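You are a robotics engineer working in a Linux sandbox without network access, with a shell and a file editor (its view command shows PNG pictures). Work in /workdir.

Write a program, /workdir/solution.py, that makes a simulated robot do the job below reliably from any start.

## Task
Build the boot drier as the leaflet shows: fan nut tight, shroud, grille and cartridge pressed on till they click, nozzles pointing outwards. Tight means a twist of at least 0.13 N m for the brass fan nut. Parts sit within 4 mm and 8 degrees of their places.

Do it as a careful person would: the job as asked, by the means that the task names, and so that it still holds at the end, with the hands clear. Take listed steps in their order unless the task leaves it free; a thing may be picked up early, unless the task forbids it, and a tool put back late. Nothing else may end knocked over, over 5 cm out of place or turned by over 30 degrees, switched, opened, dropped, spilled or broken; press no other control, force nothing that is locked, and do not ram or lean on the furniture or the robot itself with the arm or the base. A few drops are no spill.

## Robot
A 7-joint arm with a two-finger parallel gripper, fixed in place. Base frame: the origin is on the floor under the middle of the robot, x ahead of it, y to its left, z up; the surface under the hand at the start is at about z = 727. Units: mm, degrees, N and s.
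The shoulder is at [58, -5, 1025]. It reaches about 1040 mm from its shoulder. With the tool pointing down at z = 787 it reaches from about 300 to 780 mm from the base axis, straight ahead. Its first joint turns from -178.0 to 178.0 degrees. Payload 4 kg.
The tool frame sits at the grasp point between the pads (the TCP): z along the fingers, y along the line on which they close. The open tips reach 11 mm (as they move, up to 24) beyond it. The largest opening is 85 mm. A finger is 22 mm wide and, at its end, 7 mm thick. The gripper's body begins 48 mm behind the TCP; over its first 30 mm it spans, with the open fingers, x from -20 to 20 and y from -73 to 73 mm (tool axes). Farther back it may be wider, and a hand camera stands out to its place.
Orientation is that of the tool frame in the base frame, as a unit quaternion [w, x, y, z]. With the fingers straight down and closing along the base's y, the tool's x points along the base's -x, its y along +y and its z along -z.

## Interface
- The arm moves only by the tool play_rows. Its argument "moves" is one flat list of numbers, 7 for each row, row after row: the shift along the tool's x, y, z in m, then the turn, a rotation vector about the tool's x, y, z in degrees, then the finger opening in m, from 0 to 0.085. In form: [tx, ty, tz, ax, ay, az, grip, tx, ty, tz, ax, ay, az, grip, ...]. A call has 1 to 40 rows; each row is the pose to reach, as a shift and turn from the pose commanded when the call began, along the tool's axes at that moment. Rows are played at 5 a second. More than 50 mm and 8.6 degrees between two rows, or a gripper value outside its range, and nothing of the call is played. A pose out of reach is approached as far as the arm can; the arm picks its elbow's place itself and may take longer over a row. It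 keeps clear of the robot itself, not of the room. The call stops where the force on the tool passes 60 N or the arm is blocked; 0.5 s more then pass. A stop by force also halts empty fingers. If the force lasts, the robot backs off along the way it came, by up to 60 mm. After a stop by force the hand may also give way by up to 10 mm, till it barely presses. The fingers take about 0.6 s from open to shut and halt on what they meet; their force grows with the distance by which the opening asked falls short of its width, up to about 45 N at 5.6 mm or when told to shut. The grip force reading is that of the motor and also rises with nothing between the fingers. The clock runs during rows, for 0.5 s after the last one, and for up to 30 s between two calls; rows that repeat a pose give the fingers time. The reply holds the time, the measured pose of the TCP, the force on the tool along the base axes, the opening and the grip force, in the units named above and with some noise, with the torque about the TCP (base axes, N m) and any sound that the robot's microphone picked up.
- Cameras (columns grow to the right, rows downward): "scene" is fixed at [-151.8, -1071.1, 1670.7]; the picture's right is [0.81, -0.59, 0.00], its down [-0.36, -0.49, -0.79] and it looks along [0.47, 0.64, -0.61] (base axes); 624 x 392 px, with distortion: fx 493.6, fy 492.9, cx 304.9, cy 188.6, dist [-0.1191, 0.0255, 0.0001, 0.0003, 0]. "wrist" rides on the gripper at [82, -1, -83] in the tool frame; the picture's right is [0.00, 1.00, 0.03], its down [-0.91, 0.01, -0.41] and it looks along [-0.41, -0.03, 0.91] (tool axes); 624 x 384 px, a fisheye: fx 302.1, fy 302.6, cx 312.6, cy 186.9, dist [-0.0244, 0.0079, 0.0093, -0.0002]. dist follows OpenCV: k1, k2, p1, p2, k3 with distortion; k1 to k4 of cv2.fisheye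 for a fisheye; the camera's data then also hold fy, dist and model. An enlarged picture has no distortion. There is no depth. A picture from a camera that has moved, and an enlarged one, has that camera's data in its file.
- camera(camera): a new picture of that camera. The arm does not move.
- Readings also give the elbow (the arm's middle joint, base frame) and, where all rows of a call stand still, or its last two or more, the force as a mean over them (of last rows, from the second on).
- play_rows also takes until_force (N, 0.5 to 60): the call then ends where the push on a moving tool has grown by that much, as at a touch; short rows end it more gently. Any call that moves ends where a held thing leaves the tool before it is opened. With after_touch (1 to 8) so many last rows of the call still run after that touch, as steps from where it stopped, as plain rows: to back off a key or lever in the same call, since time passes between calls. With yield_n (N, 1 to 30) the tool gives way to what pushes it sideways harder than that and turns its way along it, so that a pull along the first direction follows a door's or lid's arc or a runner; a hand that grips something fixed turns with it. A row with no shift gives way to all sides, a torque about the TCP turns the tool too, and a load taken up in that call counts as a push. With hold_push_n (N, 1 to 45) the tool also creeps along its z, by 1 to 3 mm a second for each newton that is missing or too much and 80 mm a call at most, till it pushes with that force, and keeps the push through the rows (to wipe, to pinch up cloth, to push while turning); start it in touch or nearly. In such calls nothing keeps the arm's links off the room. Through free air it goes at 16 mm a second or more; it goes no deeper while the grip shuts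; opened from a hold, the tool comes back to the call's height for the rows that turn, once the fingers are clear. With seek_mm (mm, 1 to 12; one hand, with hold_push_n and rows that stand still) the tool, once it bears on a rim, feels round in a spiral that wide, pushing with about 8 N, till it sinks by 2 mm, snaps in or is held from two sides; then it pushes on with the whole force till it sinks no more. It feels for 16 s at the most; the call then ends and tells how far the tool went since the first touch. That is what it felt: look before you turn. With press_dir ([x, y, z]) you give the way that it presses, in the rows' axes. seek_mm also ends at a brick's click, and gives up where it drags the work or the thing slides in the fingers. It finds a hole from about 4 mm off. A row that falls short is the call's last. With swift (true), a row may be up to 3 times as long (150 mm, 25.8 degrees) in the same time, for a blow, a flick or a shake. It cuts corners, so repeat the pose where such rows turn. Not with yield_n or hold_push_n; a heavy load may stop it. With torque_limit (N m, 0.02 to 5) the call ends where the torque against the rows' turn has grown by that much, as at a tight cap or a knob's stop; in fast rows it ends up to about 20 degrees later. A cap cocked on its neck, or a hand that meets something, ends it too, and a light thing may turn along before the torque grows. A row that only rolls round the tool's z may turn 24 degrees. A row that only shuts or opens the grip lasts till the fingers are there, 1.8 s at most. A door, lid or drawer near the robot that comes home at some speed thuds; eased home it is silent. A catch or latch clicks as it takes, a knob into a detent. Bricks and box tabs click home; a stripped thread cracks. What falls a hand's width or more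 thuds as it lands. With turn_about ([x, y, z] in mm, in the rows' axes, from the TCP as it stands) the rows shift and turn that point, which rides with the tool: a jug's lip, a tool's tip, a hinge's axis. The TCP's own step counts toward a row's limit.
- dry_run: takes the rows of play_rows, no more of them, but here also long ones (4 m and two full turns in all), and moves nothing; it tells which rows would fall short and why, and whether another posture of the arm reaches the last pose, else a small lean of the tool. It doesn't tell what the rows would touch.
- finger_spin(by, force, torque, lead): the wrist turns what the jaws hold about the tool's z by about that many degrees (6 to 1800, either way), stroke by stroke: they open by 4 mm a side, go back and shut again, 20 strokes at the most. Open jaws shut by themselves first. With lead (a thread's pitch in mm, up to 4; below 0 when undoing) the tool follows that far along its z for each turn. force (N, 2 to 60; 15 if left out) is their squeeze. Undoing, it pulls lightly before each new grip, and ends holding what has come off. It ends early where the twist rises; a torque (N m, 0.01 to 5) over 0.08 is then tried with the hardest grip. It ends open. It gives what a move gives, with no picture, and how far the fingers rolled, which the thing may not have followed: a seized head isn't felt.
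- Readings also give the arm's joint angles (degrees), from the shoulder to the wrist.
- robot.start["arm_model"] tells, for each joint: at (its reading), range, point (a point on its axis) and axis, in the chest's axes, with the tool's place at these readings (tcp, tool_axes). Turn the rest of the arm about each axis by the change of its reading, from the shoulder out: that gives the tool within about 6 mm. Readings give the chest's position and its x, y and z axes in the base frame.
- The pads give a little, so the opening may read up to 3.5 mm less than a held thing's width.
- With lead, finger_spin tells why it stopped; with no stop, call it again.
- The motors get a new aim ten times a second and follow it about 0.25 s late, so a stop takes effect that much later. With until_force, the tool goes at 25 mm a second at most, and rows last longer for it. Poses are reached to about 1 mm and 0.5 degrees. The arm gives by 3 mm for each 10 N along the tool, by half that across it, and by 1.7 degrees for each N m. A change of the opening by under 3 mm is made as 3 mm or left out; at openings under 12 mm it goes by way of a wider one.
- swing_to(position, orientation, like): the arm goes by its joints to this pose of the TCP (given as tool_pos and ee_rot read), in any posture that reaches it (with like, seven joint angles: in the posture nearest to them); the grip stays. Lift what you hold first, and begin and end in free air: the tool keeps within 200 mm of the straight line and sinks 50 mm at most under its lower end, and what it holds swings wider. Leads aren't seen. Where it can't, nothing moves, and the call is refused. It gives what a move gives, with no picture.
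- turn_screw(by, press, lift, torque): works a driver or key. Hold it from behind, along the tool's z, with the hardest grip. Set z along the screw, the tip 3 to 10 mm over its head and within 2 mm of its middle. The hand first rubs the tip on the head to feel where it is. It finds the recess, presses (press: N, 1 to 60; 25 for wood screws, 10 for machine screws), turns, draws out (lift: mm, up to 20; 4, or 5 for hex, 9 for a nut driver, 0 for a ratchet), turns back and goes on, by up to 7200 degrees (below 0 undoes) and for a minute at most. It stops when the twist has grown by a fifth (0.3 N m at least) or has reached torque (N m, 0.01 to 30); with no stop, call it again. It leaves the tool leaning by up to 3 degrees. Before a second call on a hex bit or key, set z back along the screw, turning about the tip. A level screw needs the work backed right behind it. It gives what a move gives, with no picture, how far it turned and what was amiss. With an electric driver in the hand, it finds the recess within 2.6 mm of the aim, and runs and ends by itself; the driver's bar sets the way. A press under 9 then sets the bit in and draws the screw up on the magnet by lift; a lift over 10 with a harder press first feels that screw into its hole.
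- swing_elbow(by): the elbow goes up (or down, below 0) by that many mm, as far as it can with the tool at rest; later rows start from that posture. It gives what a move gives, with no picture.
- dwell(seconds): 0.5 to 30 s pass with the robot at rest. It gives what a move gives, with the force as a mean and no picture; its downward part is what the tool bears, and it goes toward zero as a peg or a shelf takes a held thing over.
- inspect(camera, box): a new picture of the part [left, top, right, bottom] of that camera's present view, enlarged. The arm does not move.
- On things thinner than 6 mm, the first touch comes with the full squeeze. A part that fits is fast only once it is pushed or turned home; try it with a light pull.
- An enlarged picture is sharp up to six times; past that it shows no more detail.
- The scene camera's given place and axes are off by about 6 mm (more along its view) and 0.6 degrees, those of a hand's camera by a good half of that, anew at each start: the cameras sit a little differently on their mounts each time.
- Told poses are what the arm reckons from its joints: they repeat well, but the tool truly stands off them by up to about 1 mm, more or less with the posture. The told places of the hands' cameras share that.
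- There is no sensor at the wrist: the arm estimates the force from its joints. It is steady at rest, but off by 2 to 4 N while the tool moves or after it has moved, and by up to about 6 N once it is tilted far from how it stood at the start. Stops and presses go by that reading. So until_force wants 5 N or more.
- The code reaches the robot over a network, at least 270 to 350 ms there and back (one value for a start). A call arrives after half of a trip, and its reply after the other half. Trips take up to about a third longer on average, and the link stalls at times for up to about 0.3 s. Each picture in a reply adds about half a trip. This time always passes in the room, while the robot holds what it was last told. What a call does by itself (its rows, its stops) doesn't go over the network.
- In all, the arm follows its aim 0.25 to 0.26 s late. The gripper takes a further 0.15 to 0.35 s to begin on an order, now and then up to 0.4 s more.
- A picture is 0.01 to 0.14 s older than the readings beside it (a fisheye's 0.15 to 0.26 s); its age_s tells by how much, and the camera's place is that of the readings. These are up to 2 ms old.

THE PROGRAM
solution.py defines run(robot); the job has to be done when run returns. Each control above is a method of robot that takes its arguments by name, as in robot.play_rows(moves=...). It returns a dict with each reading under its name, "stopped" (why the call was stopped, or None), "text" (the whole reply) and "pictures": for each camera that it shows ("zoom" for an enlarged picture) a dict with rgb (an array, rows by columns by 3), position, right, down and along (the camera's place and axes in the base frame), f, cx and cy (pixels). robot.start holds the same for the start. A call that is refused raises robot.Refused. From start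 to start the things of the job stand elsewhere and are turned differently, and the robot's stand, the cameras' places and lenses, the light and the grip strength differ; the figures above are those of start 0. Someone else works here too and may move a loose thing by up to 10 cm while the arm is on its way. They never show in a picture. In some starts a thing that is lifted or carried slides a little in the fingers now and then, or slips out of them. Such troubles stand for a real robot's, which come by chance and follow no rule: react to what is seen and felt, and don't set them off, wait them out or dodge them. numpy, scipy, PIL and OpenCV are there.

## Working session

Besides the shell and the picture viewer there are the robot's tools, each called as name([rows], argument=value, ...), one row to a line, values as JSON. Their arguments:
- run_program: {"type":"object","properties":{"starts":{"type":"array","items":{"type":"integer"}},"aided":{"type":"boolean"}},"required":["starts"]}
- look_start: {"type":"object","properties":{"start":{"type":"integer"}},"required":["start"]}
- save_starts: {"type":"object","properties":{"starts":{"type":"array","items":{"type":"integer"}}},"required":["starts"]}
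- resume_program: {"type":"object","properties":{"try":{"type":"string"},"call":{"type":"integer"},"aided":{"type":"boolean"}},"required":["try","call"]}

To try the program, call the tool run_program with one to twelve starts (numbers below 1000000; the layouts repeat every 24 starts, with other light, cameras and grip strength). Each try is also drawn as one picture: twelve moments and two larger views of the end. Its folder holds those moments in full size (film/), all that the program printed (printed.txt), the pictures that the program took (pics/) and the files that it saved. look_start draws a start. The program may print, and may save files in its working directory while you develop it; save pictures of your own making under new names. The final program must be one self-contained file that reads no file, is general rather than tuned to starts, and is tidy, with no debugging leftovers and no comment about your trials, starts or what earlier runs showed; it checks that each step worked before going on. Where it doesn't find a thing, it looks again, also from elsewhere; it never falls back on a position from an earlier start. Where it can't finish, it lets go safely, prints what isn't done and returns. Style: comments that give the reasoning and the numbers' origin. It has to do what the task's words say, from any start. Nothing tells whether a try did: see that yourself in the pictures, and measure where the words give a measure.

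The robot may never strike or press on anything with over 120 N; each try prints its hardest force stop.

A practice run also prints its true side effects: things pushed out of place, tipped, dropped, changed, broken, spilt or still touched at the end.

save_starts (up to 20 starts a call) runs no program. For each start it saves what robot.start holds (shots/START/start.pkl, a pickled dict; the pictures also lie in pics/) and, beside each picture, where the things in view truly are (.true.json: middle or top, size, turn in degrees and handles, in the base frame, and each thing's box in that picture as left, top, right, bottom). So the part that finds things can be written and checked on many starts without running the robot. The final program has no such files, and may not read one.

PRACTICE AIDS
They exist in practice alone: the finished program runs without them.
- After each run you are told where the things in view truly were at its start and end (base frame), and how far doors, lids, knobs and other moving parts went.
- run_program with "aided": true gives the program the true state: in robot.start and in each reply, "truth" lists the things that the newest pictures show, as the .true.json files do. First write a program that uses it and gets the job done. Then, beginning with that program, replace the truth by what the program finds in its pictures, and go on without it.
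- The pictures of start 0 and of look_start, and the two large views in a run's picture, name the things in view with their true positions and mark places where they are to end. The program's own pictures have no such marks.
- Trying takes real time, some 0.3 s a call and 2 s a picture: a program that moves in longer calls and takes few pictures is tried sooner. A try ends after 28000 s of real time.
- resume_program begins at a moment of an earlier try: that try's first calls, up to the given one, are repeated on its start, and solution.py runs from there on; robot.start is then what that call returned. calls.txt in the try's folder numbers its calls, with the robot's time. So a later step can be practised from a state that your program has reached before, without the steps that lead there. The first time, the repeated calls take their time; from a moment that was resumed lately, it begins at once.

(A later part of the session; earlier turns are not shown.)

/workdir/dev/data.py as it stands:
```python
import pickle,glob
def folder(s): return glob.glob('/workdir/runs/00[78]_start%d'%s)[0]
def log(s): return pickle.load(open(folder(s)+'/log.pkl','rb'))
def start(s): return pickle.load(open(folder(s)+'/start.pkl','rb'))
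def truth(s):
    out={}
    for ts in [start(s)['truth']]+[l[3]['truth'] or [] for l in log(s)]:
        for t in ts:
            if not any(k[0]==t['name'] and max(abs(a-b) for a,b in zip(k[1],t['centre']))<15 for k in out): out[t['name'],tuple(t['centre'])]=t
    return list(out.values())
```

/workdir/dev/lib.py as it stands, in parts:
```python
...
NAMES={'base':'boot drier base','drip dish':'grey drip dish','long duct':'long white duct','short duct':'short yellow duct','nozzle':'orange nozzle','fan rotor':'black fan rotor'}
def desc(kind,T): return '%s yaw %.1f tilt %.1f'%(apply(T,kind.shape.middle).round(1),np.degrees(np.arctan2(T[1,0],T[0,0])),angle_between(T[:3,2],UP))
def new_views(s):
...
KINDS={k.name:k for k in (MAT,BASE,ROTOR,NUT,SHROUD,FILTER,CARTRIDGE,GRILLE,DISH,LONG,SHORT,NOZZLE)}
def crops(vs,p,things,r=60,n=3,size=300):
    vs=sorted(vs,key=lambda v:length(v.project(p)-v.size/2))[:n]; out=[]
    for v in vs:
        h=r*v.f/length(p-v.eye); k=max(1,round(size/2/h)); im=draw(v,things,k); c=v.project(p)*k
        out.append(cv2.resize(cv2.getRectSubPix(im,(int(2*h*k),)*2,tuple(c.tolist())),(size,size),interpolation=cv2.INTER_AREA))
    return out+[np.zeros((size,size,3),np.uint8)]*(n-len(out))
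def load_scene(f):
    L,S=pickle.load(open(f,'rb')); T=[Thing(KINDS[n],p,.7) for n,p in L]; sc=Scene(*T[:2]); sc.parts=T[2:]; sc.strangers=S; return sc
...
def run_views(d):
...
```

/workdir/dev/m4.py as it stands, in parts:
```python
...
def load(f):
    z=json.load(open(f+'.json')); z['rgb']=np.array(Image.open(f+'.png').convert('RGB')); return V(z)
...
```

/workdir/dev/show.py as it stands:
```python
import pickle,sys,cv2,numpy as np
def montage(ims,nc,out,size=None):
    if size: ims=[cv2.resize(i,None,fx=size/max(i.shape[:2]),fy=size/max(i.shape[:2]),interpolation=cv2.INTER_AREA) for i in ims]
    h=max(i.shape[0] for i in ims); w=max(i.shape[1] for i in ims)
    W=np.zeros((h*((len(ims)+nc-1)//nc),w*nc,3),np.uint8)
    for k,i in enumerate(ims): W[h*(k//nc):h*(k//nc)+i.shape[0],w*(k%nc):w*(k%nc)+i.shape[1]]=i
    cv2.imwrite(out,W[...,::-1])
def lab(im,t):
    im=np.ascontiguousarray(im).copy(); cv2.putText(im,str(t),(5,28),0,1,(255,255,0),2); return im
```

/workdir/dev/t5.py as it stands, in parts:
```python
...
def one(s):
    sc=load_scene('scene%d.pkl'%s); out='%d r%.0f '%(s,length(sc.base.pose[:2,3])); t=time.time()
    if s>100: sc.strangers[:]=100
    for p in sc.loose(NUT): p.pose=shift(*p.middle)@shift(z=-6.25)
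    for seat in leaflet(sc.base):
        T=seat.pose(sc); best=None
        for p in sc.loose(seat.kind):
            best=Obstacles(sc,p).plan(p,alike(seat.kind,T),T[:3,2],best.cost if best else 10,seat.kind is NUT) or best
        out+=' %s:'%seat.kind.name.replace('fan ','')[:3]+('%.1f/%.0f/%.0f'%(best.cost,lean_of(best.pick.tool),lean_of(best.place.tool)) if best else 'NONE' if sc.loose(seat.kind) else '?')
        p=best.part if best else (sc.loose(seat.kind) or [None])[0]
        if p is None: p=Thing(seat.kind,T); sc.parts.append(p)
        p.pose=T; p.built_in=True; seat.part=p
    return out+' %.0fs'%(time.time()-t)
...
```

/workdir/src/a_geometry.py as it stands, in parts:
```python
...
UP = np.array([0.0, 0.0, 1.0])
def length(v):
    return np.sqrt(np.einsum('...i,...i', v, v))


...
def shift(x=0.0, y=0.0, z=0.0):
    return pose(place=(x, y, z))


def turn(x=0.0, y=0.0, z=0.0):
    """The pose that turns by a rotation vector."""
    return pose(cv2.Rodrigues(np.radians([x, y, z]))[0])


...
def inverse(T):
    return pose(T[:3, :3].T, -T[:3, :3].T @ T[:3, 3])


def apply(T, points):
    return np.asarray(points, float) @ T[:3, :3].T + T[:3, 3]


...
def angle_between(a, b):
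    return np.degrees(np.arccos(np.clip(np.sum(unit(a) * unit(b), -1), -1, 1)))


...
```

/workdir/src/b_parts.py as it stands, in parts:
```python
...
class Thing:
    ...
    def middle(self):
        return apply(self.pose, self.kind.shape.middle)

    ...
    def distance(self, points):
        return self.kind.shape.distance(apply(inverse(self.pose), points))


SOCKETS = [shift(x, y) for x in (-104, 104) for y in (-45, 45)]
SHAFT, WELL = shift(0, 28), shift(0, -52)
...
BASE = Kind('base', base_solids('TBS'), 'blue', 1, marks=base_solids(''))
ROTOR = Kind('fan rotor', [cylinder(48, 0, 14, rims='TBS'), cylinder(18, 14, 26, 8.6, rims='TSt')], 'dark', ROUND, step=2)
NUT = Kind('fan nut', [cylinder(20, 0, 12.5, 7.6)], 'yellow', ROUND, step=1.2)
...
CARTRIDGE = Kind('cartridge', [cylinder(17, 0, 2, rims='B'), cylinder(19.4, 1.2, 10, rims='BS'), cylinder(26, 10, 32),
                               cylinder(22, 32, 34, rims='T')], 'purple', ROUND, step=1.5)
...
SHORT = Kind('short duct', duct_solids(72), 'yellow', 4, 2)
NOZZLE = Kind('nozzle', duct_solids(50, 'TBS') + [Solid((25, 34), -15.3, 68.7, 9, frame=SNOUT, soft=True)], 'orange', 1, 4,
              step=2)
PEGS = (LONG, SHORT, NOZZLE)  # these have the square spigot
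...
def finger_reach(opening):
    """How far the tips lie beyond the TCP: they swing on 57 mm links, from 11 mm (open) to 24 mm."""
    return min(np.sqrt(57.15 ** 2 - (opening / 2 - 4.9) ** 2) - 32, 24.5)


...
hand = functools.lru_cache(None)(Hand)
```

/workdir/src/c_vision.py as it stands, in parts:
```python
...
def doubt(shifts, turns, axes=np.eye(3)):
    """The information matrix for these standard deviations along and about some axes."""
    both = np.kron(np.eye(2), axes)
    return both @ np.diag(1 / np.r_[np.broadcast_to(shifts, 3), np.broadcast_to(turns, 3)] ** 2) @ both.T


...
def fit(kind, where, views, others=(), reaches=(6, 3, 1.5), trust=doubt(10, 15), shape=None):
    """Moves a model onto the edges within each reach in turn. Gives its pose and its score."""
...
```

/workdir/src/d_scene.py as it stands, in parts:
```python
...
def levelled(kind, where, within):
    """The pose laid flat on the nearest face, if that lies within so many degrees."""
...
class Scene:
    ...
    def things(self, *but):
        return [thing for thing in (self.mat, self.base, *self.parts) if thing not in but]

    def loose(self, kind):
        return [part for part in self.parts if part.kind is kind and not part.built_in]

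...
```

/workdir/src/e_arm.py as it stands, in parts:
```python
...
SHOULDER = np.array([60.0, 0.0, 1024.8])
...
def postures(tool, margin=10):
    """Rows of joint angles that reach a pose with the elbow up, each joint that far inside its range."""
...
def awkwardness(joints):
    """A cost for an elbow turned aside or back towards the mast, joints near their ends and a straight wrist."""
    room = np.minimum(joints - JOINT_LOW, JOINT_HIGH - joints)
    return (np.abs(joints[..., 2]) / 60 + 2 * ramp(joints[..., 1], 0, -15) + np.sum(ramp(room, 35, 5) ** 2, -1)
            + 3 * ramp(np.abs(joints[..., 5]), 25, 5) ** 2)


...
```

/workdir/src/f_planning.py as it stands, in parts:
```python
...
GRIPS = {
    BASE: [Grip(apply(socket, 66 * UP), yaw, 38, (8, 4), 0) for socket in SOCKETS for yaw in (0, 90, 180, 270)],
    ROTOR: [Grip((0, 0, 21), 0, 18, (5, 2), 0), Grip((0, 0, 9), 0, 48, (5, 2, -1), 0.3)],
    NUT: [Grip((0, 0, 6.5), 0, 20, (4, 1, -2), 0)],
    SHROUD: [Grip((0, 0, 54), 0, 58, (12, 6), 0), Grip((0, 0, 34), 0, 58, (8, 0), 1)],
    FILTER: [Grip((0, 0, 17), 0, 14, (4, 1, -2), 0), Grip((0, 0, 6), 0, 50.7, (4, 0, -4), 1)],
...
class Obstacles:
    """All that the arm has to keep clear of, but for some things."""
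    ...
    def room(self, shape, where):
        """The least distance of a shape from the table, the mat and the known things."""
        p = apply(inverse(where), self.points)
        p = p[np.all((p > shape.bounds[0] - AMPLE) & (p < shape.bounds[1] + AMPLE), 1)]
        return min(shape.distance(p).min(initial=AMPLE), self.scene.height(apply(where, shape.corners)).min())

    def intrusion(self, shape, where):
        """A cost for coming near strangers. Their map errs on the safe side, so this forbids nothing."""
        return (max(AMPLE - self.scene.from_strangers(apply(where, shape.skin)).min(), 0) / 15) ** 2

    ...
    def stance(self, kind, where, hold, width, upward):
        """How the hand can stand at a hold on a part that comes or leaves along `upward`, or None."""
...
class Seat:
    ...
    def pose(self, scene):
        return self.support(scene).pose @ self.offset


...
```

```bash
cd /workdir; cat runs/017_start70/out.txt | cut -c1-400
```

```text
start 333.2 z 859.2 [695.4  40.5] j7 83.6 open 21.1 T -0.02 F [-1.3, 0.7, 0.2] stopped in row 7: the force on the tool changed by as much as was asked; the commanded pose now lies on the row's line, as far along as the tool got None {}
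open 335.1 z 859.2 [695.4  40.5] j7 83.6 open 29.9 T -0.03 F [-1.0, 0.6, -0.5] None None {}
spin100 343.4 z 859.0 [696.2  39.7] j7 -9.2 open 31.9 T -0.09 F [-0.3, -2.0, -0.2] None None {'fingers rolled': 100.0}
spin150 352.4 z 858.2 [693.2  39.4] j7 -148.0 open 31.9 T -0.08 F [-1.6, -0.4, 1.5] None None {'fingers rolled': 150.0}
spin300 383.4 z 858.1 [695.   40.6] j7 -94.3 open 31.9 T 0.04 F [-1.3, 0.5, 0.1] None None {'fingers rolled': 300.0}
clock: 383.4
tool_pos: [695.0, 40.6, 858.1]
ee_rot: [0.019, -0.62, 0.784, 0.006]
wrist_force: [-1.3, 0.5, 0.1]
mean force: [-1.65, 0.28, 0.07]
ft_torque: [0.04, -0.24, 0.04]
opening: 31.9
finger_force: 0.1
joint angles: [12.4, 53.7, 23.1, 58.8, -21.7, 70.0, -94.3]
elbow: [394.0, 67.0, 1272.0]
chest position: [0.1, 0.1, 1024.8]
chest axes: [[1.0, 0.0, 0.0], [0.0, 1.0, 0.0], [0.0, 0.0, 1.0]]
fingers rolled: 300.0
strokes: 3
spin 445.6 z 856.0 [694.7  40.1] j7 -158.4 open 31.9 T -0.06 F [-1.4, 0.2, -0.5] None None {'fingers rolled': 790.0}
spin 506.2 z 855.3 [694.3  41. ] j7 -159.2 open 31.9 T -0.08 F [-0.9, -0.3, -0.3] None None {'fingers rolled': 720.0}
spin 530.7 z 855.4 [694.8  40.5] j7 -31.0 open 31.9 T -0.05 F [-0.6, 0.4, -0.2] the twist at the wrist rose to the torque asked for None {'fingers rolled': 96.0}
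clock: 530.7
tool_pos: [694.8, 40.5, 855.4]
ee_rot: [-0.012, 0.963, -0.268, 0.011]
wrist_force: [-0.6, 0.4, -0.2]
mean force: [-0.61, 0.46, -0.17]
ft_torque: [0.08, -0.24, -0.05]
opening: 31.9
finger_force: 0.1
joint angles: [5.4, 52.7, 5.4, 58.8, -5.7, 67.2, -31.0]
elbow: [394.1, 26.0, 1279.0]
chest position: [0.1, 0.1, 1024.8]
chest axes: [[1.0, 0.0, 0.0], [0.0, 1.0, 0.0], [0.0, 0.0, 1.0]]
fingers rolled: 96.0
strokes: 3
stopped: the twist at the wrist rose to the torque asked for
1 open 21.1 T -0.03 0.17 0.0 j7 22.1 22.0 21.5 []
2 open 21.1 T -0.01 0.05 -0.14 j7 21.5 19.9 19.4 []
2 open 21.1 T -0.14 0.08 -0.13 j7 19.4 18.3 17.8 []
3 open 21.1 T -0.14 0.49 -0.05 j7 17.8 15.8 15.1 []
3 open 21.6 T 0.02 0.31 -0.09 j7 15.2 13.2 12.2 []
5 open 21.6 T -0.03 0.45 -0.11 j7 12.3 8.6 8.1 []
5 open 22.0 T -0.11 0.29 -0.06 j7 8.1 4.2 3.3 []
8 open 22.0 T -0.07 -0.08 -0.13 j7 3.3 -3.6 -3.6 []
8 open 21.6 T -0.17 0.39 -0.04 j7 -3.7 -10.0 -10.8 []
8 open 21.6 T -0.01 0.5 -0.12 j7 -10.8 -16.8 -17.7 []
8 open 22.0 T -0.12 0.31 -0.03 j7 -17.7 -24.4 -24.6 []
8 open 22.0 T -0.02 0.06 -0.02 j7 -24.6 -31.9 -32.1 []
#81 656s/507 end
```

```bash
cd /workdir
cd dev; cat > q.py <<'E'
from lib import *
for s in range(124,148):
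    sc=load_scene('scene%d.pkl'%s); B=sc.base.pose
    r=[length((B@x)[:2,3]-SHOULDER[:2]) for x in [SHAFT]+SOCKETS]
    m=inverse(sc.mat.pose)@B
    print(s-124,'r',np.round(r).astype(int),'tilt %.1f'%angle_between(B[:3,2],UP),'onmat y %.0f z %.0f yaw %.0f'%(m[1,3],m[2,3],np.degrees(np.arctan2(m[1,0],m[0,0]))),' '.join('%s%.0f'%(p.kind.name.replace('fan ','')[:3],angle_between(p.pose[:3,2],UP)) for p in sc.parts if angle_between(p.pose[:3,2],UP)>6 and p.kind is not CARTRIDGE))
E
OMP_NUM_THREADS=1 python q.py
```

```text
0 r [604 514 604 572 654] tilt 0.1 onmat y 72 z 0 yaw -2 sho89 noz92 noz92 noz92 dri14 lon88
1 r [714 619 707 687 768] tilt 4.7 onmat y 158 z -1 yaw 13 sho10 noz91 noz91 nut8 gri19 dri10 dri10
2 r [620 519 607 603 680] tilt 0.0 onmat y 56 z 0 yaw 8 noz91 noz90 noz6
3 r [682 589 678 651 733] tilt 0.1 onmat y 52 z -0 yaw 11 noz99 noz91 dri11
4 r [654 764 686 692 604] tilt 0.0 onmat y 118 z 0 yaw -178 noz89 noz91 noz91 nut177
5 r [670 556 572 764 775] tilt 0.9 onmat y 101 z -2 yaw 92 noz89 noz89 noz90 noz89 nut178
6 r [594 685 598 664 574] tilt 0.1 onmat y 131 z 0 yaw 174 sho90 noz91 noz91 nut7 dri9
7 r [716 617 705 693 773] tilt 0.2 onmat y 144 z 0 yaw 11 sho24 noz90 noz87 nut175 dri8
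8 r [635 697 607 732 648] tilt 3.3 onmat y 156 z -2 yaw 172 sho89 noz59 noz87 noz89 nut6 dri11 lon90
9 r [672 572 568 779 776] tilt 0.9 onmat y 117 z -2 yaw 84 noz89 noz93 noz89 dri12 fil19
10 r [637 752 739 550 532] tilt 1.2 onmat y 122 z -2 yaw -110 noz89 nut8 dri12 dri13
11 r [593 493 581 576 653] tilt 0.1 onmat y 73 z 0 yaw 13 noz97 noz91 noz90 noz95 nut179 dri9 dri11
12 r [631 530 618 612 689] tilt 0.1 onmat y 112 z 0 yaw 14 sho20 noz90 noz87 noz91 noz46 rot49
13 r [733 684 771 653 743] tilt 0.0 onmat y 146 z 0 yaw -21 noz87 noz90 noz97 dri12 dri10
14 r [649 556 645 620 701] tilt 0.2 onmat y 57 z 0 yaw 1 noz90 noz91 dri7 rot62
15 r [643 558 648 603 687] tilt 0.0 onmat y 65 z -0 yaw 1 sho89 sho90 noz88 noz90 noz89 noz63 dri11 fil27
16 r [632 564 653 574 662] tilt 0.2 onmat y 42 z 0 yaw -9 noz90 noz89 noz91 nut173 gri27 dri8
17 r [660 604 692 589 678] tilt 0.0 onmat y 58 z 0 yaw -5 noz80 noz92 nut178 dri8 lon180
18 r [560 646 558 636 547] tilt 0.0 onmat y 86 z -0 yaw 175 noz90 noz90 noz91
19 r [564 664 581 622 532] tilt 0.2 onmat y 78 z -1 yaw -170 noz87 noz82 gri29 dri10
20 r [634 557 529 753 733] tilt 1.0 onmat y 108 z -2 yaw 88 sho90 noz90 noz90 nut175 gri6
21 r [572 565 491 697 638] tilt 0.2 onmat y 105 z 1 yaw 137 noz80 noz90 noz98 nut168 gri23 dri8 lon90 fil175
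22 r [636 588 674 558 648] tilt 0.2 onmat y 74 z 0 yaw -8 noz90 noz91 noz97 nut178 rot52
23 r [590 524 613 532 620] tilt 0.1 onmat y 77 z 0 yaw -11 noz92 noz88 gri18 rot48
```

```bash
cd /workdir/dev; cat >> lib.py <<'E'
def load_state(f):
    z=pickle.load(open(f,'rb')); T=[Thing(KINDS[n],p,s) for n,p,s,b in z['things']]
    for t,x in zip(T,z['things']): t.built_in=x[3]
    sc=Scene(*T[:2]); sc.parts=T[2:]; sc.strangers=z['strangers'].astype(float); return sc
E
cat > q.py <<'E'
from lib import *
sc=load_state('../runs/015_start70/state489.pkl')
for p in sc.loose(NOZZLE):
    print(desc(NOZZLE,p.pose),'up',p.pose[2,:3])
skin=NOZZLE.shape.skin
for g in GRIPS[NOZZLE][4:]:
  if g.yaw==90 and g.point[1]>0:
    for depth in g.depths:
        ok=[]
        for lean in np.arange(-180,180,7.5):
            hold = shift(*g.point) @ turn(z=g.yaw) @ turn(y=180 + lean) @ shift(z=-finger_reach(g.width)+depth)
            if hand(round(g.width + 5)).shape.distance(apply(inverse(hold), skin)).min() >= 1.5: ok.append(lean)
        print(g.point,depth,[o for o in ok if abs(o)<100])
E
OMP_NUM_THREADS=1 python q.py
```

```text
[ 662.8 -217.3  790.5] yaw -85.8 tilt 3.7 up [-0.06 -0.    1.  ]
[ 456.5 -328.3  759.2] yaw 43.7 tilt 89.9 up [0. 1. 0.]
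[ 610.  -313.4  758.6] yaw -170.7 tilt 90.2 up [ 0.01  1.   -0.  ]
[ 807.6 -231.3  755.6] yaw 78.1 tilt 96.1 up [-0.11  0.99 -0.11]
(0, 6, 26) 10 [np.float64(-97.5), np.float64(-90.0), np.float64(-82.5), np.float64(-75.0), np.float64(52.5), np.float64(60.0), np.float64(67.5), np.float64(75.0), np.float64(82.5), np.float64(90.0), np.float64(97.5)]
(0, 6, 26) 6 [np.float64(-97.5), np.float64(-90.0), np.float64(-82.5), np.float64(-75.0), np.float64(-67.5), np.float64(52.5), np.float64(60.0), np.float64(67.5), np.float64(75.0), np.float64(82.5), np.float64(90.0), np.float64(97.5)]
(0, 6, 26) 2 [np.float64(-97.5), np.float64(-90.0), np.float64(-82.5), np.float64(-75.0), np.float64(-67.5), np.float64(52.5), np.float64(60.0), np.float64(67.5), np.float64(75.0), np.float64(82.5), np.float64(90.0), np.float64(97.5)]
(0, 6, 30) 10 [np.float64(-97.5), np.float64(-90.0), np.float64(-82.5), np.float64(-75.0), np.float64(60.0), np.float64(67.5), np.float64(75.0), np.float64(82.5), np.float64(90.0), np.float64(97.5)]
(0, 6, 30) 6 [np.float64(-97.5), np.float64(-90.0), np.float64(-82.5), np.float64(-75.0), np.float64(52.5), np.float64(60.0), np.float64(67.5), np.float64(75.0), np.float64(82.5), np.float64(90.0), np.float64(97.5)]
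(0, 6, 30) 2 [np.float64(-97.5), np.float64(-90.0), np.float64(-82.5), np.float64(-75.0), np.float64(-67.5), np.float64(52.5), np.float64(60.0), np.float64(67.5), np.float64(75.0), np.float64(82.5), np.float64(90.0), np.float64(97.5)]
(0, 6, 34) 10 [np.float64(-97.5), np.float64(-90.0), np.float64(-82.5), np.float64(67.5), np.float64(75.0), np.float64(82.5), np.float64(90.0), np.float64(97.5)]
(0, 6, 34) 6 [np.float64(-97.5), np.float64(-90.0), np.float64(-82.5), np.float64(67.5), np.float64(75.0), np.float64(82.5), np.float64(90.0), np.float64(97.5)]
(0, 6, 34) 2 [np.float64(-97.5), np.float64(-90.0), np.float64(-82.5), np.float64(67.5), np.float64(75.0), np.float64(82.5), np.float64(90.0), np.float64(97.5)]
```

```bash
cd /workdir/dev; cat > q.py <<'E'
from lib import *
sc=load_state('../runs/015_start70/state489.pkl')
sup=[p for p in sc.parts if p.kind is SHORT][0]; goal=sup.pose@shift(z=52)@turn(z=180)
print(desc(SHORT,sup.pose), desc(BASE,sc.base.pose))
p=sc.loose(NOZZLE)[2]; ob=Obstacles(sc,p)
for pt,depth,lean in (((0,6,34),2,67.5),((0,6,34),6,75),((0,6,34),2,75)):
  for yaw,l in ((90,lean),(270,-lean)):
    hold = shift(*pt) @ turn(z=yaw) @ turn(y=180 + l) @ shift(z=-finger_reach(32)+depth)
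    for where in (p.pose,goal):
        T=where@hold; st=ob.stance(NOZZLE,where,hold,32,UP); q=postures(T)
        print(yaw,l,'z',T[:3,2],'x',T[:3,0],'tips %.1f bulk %.1f'%(ob.room(hand(32).tips,T),ob.room(hand(50).bulk,T)),len(q),q[np.argmin(awkwardness(q))].round() if len(q) else '',st and round(st.cost,1),'intr %.1f'%ob.intrusion(hand(50).bulk,T))
E
OMP_NUM_THREADS=1 python q.py
```

```text
[717.7 143.2 929.3] yaw -94.3 tilt 0.9 [667.3  42.7 790. ] yaw -93.7 tilt 0.2
90 67.5 z [ 0.05 -0.38 -0.92] x [-0.15  0.91 -0.39] tips 6.9 bulk 4.5 16 [-20.  55.  -0.  73.  29.  45.  99.] 3.0 intr 0.0
90 67.5 z [ 0.93 -0.07 -0.37] x [ 0.37 -0.03  0.94] tips 3.5 bulk 14.0 16 [ 26.  33.  -0. 118. -41. -44.  20.] 0.6 intr 0.0
270 -67.5 z [ 0.05 -0.38 -0.92] x [ 0.15 -0.91  0.39] tips 6.9 bulk 4.5 16 [-20.  55.  -0.  73.  29.  45. -81.] 3.0 intr 0.0
270 -67.5 z [ 0.93 -0.07 -0.37] x [-0.37  0.03 -0.94] tips 3.5 bulk 14.0 16 [ 26.  33.  -0. 118. 139.  44.  20.] 0.6 intr 0.0
90 75 z [ 0.03 -0.26 -0.97] x [-0.16  0.95 -0.26] tips 4.5 bulk 13.7 17 [-23.  57.  -0.  67.  17.  50. 112.] 0.4 intr 0.0
90 75 z [ 0.97 -0.07 -0.25] x [ 0.24 -0.02  0.98] tips 2.1 bulk -0.7 14 [ 27.  38.   0. 121. -36. -58.  12.] None intr 0.0
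270 -75 z [ 0.03 -0.26 -0.97] x [ 0.16 -0.95  0.26] tips 4.5 bulk 15.3 17 [-23.  57.  -0.  67.  17.  50. -68.] 0.3 intr 0.0
270 -75 z [ 0.97 -0.07 -0.25] x [-0.24  0.02 -0.98] tips 2.1 bulk -0.7 14 [ 27.  38.   0. 121. 144.  58.  12.] None intr 0.0
90 75 z [ 0.03 -0.26 -0.97] x [-0.16  0.95 -0.26] tips 8.0 bulk 16.7 17 [-23.  56.  -0.  67.  17.  50. 112.] 0.3 intr 0.0
90 75 z [ 0.97 -0.07 -0.25] x [ 0.24 -0.02  0.98] tips 3.6 bulk 3.3 14 [ 27.  38.  -0. 121. -36. -59.  12.] None intr 0.0
270 -75 z [ 0.03 -0.26 -0.97] x [ 0.16 -0.95  0.26] tips 8.0 bulk 16.7 17 [-23.  56.  -0.  67.  17.  50. -68.] 0.3 intr 0.0
270 -75 z [ 0.97 -0.07 -0.25] x [-0.24  0.02 -0.98] tips 3.6 bulk 3.3 14 [ 27.  38.  -0. 121. 144.  59.  12.] None intr 0.0
```

```bash
cd /workdir; cat > dev/ov.py <<'E'
import cv2,numpy as np,glob,sys
d=glob.glob('/workdir/runs/*'+sys.argv[1])[-1]; n=list(map(int,sys.argv[2:])); S=460 if len(n)>2 else 624
ims=[cv2.resize(cv2.imread(glob.glob(d+'/d%03d*'%i)[0]),(S,S),interpolation=cv2.INTER_AREA) for i in n]
c=min(3,len(ims)); ims+=[0*ims[0]]*(-len(ims)%c)
cv2.imwrite('/workdir/m.png',np.vstack([np.hstack(ims[i:i+c]) for i in range(0,len(ims),c)]))
E
python dev/ov.py 015_start70 55 56 59 60 67 68
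```

```text
(no output)
```

View /workdir/m.png

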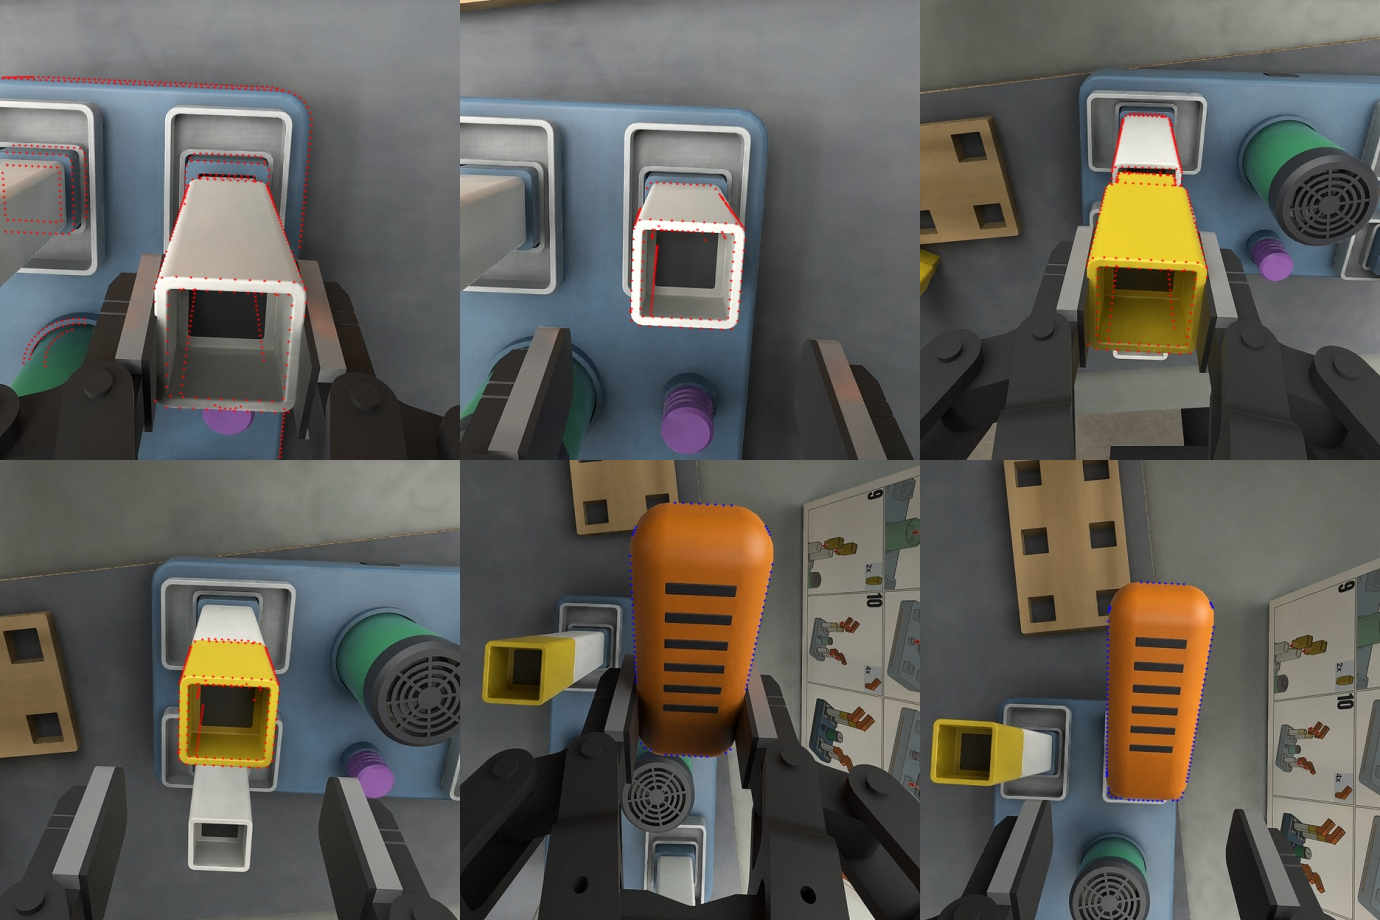

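```bash
cd /workdir; awk '($1>=438 && $1<=441)||($1>=461 && $1<=464)||($1>=508&&$1<=511)' runs/015_start70/moves.txt | cut -c1-230; ls runs/015_start70/film; cd dev; cat > q.py <<'E'
from lib import *
vs=run_views('015_start70')
for i in (53,69,77,81,85,89,93,96):
    v=vs[i]; print(i,desc(BASE,v.things[1].pose),[(t.kind.name[:3],t.middle.round(1).tolist()) for t in v.things if t.built_in and t.kind in PEGS])
im=cv2.imread('../runs/015_start70/film.png'); cv2.imwrite('../m.png',im[600:])
E
OMP_NUM_THREADS=1 python q.py
```

```text
438 936.5 play_rows {} 1 [-0.39 -0.07  1.43 -0.1   0.14  0.3   0.  ] -> [616.4, -55.8, 931.0] F [-1.9, 0.6, -0.3] T [0.13, -0.26, 0.03] 31.9 q [   3.   40.    1.   72.   15.   70. -101.] {}
439 939.9 play_rows {'until_force': 8} 12 [-6.9   0.24 26.39 -0.    0.   -0.    0.  ] -> [616.5, -55.7, 910.4] F [-0.9, 0.4, -0.5] T [0.09, 0.04, 0.04] 31.9 q [   3.   41.    2.   74.   15.   67. -102.] {'stopped': 'stopped in row
440 941.4 play_rows {} 1 [ 0.  0.  0.  0.  0.  0. 54.] -> [616.6, -55.8, 910.4] F [-0.4, 0.3, -0.8] T [0.05, -0.02, 0.04] 53.9 q [   3.   41.    2.   74.   15.   67. -102.] {}
441 943.0 play_rows {} 4 [  0.64  -0.33 -55.15  -0.03  -0.19  -0.25  54.  ] -> [617.5, -41.4, 963.5] F [-1.5, -1.1, -0.6] T [0.3, -0.14, -0.07] 53.9 q [   5.   38.    2.   68.   14.   75. -101.] {}
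461 974.9 play_rows {} 1 [-4.82 -0.09  1.74  0.03  1.81 -0.64  0.  ] -> [715.9, 143.7, 985.2] F [-0.8, 0.6, -0.2] T [-0.03, -0.02, -0.04] 31.9 q [ 13.  48.   0.  44.   2.  79. -18.] {}
462 978.1 play_rows {'until_force': 8} 12 [-3.52  0.74 27.87 -0.    0.    0.    0.  ] -> [716.5, 143.5, 960.1] F [-1.2, -0.9, 5.3] T [0.05, -0.05, 0.07] 31.9 q [ 13.  49.   0.  48.   2.  75. -18.] {}
463 980.0 play_rows {} 1 [ 0.  0.  0. -0.  0.  0. 54.] -> [716.7, 143.5, 959.9] F [-1.0, -0.2, 1.2] T [0.14, -0.12, 0.05] 53.7 q [ 13.  49.   0.  48.   2.  75. -18.] {}
464 981.6 play_rows {} 4 [  0.82  -0.79 -59.68  -0.04   0.13   0.14  54.  ] -> [708.2, 144.4, 1016.0] F [-2.1, -0.4, 0.1] T [0.25, -0.31, -0.11] 53.7 q [ 13.  47.   0.  42.   2.  84. -18.] {}
508 1062.4 play_rows {} 1 [-0.42 -0.21  1.36  0.11  0.02  0.    0.  ] -> [716.2, 141.7, 1032.5] F [0.4, -0.1, -0.8] T [0.12, -0.12, -0.22] 34.1 q [ -2.  51.  -1.  38. -30.  89.  87.] {}
509 1065.6 play_rows {'until_force': 8} 12 [-14.53   0.15  24.07  -0.     0.    -0.     0.  ] -> [716.4, 141.4, 1007.3] F [-0.3, -0.1, 3.5] T [-0.01, -0.3, -0.3] 34.1 q [ -2.  51.  -1.  41. -29.  86.  89.] {}
510 1067.0 play_rows {} 1 [ 0.  0.  0. -0.  0. -0. 56.] -> [716.2, 141.3, 1003.9] F [-1.0, 0.0, 0.4] T [0.03, -0.31, -0.3] 56.3 q [ -2.  51.  -1.  42. -29.  85.  89.] {}
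511 1068.6 play_rows {} 4 [  0.2   -0.52 -55.42  -0.14   0.05  -0.1   56.  ] -> [713.1, 113.3, 1052.2] F [-1.0, 0.1, -1.0] T [0.13, -0.21, -0.21] 56.3 q [ -4.  51.  -1.  34. -29.  94.  87.] {}
00_0s.png
01_40s.png
02_66s.png
03_104s.png
04_178s.png
05_251s.png
06_322s.png
07_455s.png
08_628s.png
09_827s.png
10_920s.png
11_1071s.png
53 [667.1  41.8 789.8] yaw -93.5 tilt 0.1 []
69 [667.1  42.1 789.7] yaw -93.5 tilt 0.1 []
77 [667.3  42.2 789.7] yaw -93.5 tilt 0.1 [('lon', [718.6, 143.3, 853.7]), ('lon', [706.0, -64.3, 853.7])]
81 [668.1  42.1 789.8] yaw -93.6 tilt 0.1 [('lon', [629.9, 148.8, 853.9]), ('lon', [719.7, 143.1, 853.8]), ('lon', [706.6, -64.6, 853.7])]
85 [667.3  42.7 790. ] yaw -93.7 tilt 0.2 [('lon', [629.3, 150.1, 855.0]), ('lon', [719.1, 144.6, 854.8]), ('lon', [615.8, -58.7, 854.2]), ('lon', [705.6, -64.3, 854.0])]
89 [667.3  42.7 790. ] yaw -93.7 tilt 0.2 [('sho', [717.7, 143.2, 929.3]), ('lon', [629.3, 150.1, 855.0]), ('lon', [718.8, 143.1, 854.8]), ('lon', [615.8, -58.7, 854.2]), ('lon', [705.6, -64.3, 854.0])]
93 [667.3  42.7 790. ] yaw -93.7 tilt 0.2 [('sho', [717.7, 143.2, 929.3]), ('sho', [629.9, 148.6, 929.4]), ('lon', [629.6, 148.7, 854.9]), ('lon', [718.8, 143.1, 854.8]), ('lon', [615.8, -58.7, 854.2]), ('lon', [705.6, -64.3, 854.0])]
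96 [667.3  42.7 790. ] yaw -93.7 tilt 0.2 [('sho', [717.7, 143.2, 929.3]), ('sho', [629.9, 148.6, 929.4]), ('lon', [629.6, 148.7, 854.9]), ('lon', [718.8, 143.1, 854.8]), ('lon', [615.8, -58.7, 854.2]), ('lon', [705.6, -64.3, 854.0])]
```

View /workdir/m.png

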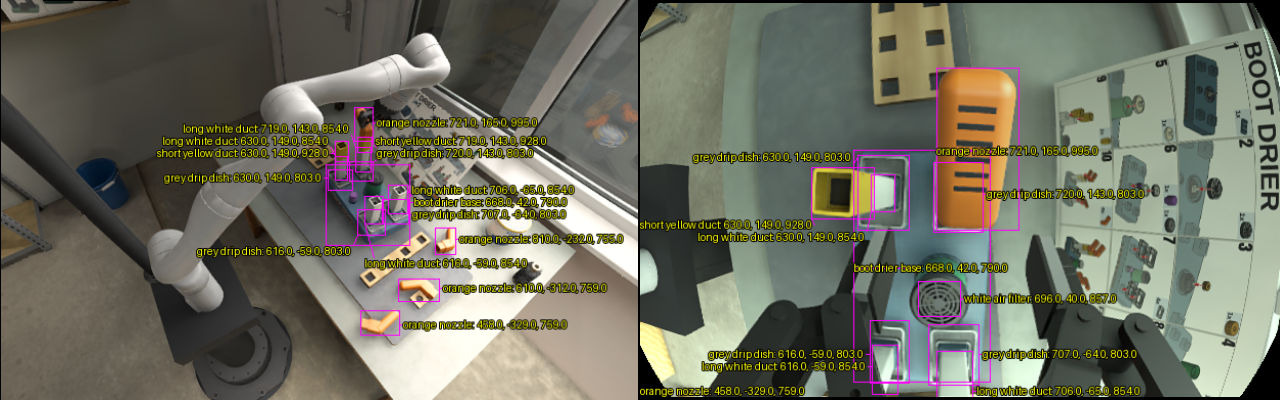

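```bash
cd /workdir/dev; cat > q.py <<'E'
from lib import *
out=[]
for d,idx in (('015_start70',(29,31,33,35)),('015_start48',(29,32,33,36))):
    vs=run_views(d)
    for i in idx:
        v=vs[i]; k=ROTOR if i<33 else NUT
        t=[t for t in v.things if t.kind is k][0]
        if v.z['load']: t.pose=v.z['tool']@v.z['load'][1]
        t.pose=levelled(k,t.pose,10); t.pose,s=fit(k,t.pose,[v],(),(4,2,1),doubt((3,3,.2),.05)); print(i,s)
        out+=crops([v],t.middle,[t],36 if k is ROTOR else 19,1,350)
montage(out,4,'../m.png')
E
OMP_NUM_THREADS=1 python q.py
```

```text
29 0.6358950033797532
31 0.7580493080550158
33 0.412077057780759
35 0.5952662058031232
29 0.8714744606737928
32 0.7486736887808192
33 0.47959103250504725
36 0.5081482786492869
```

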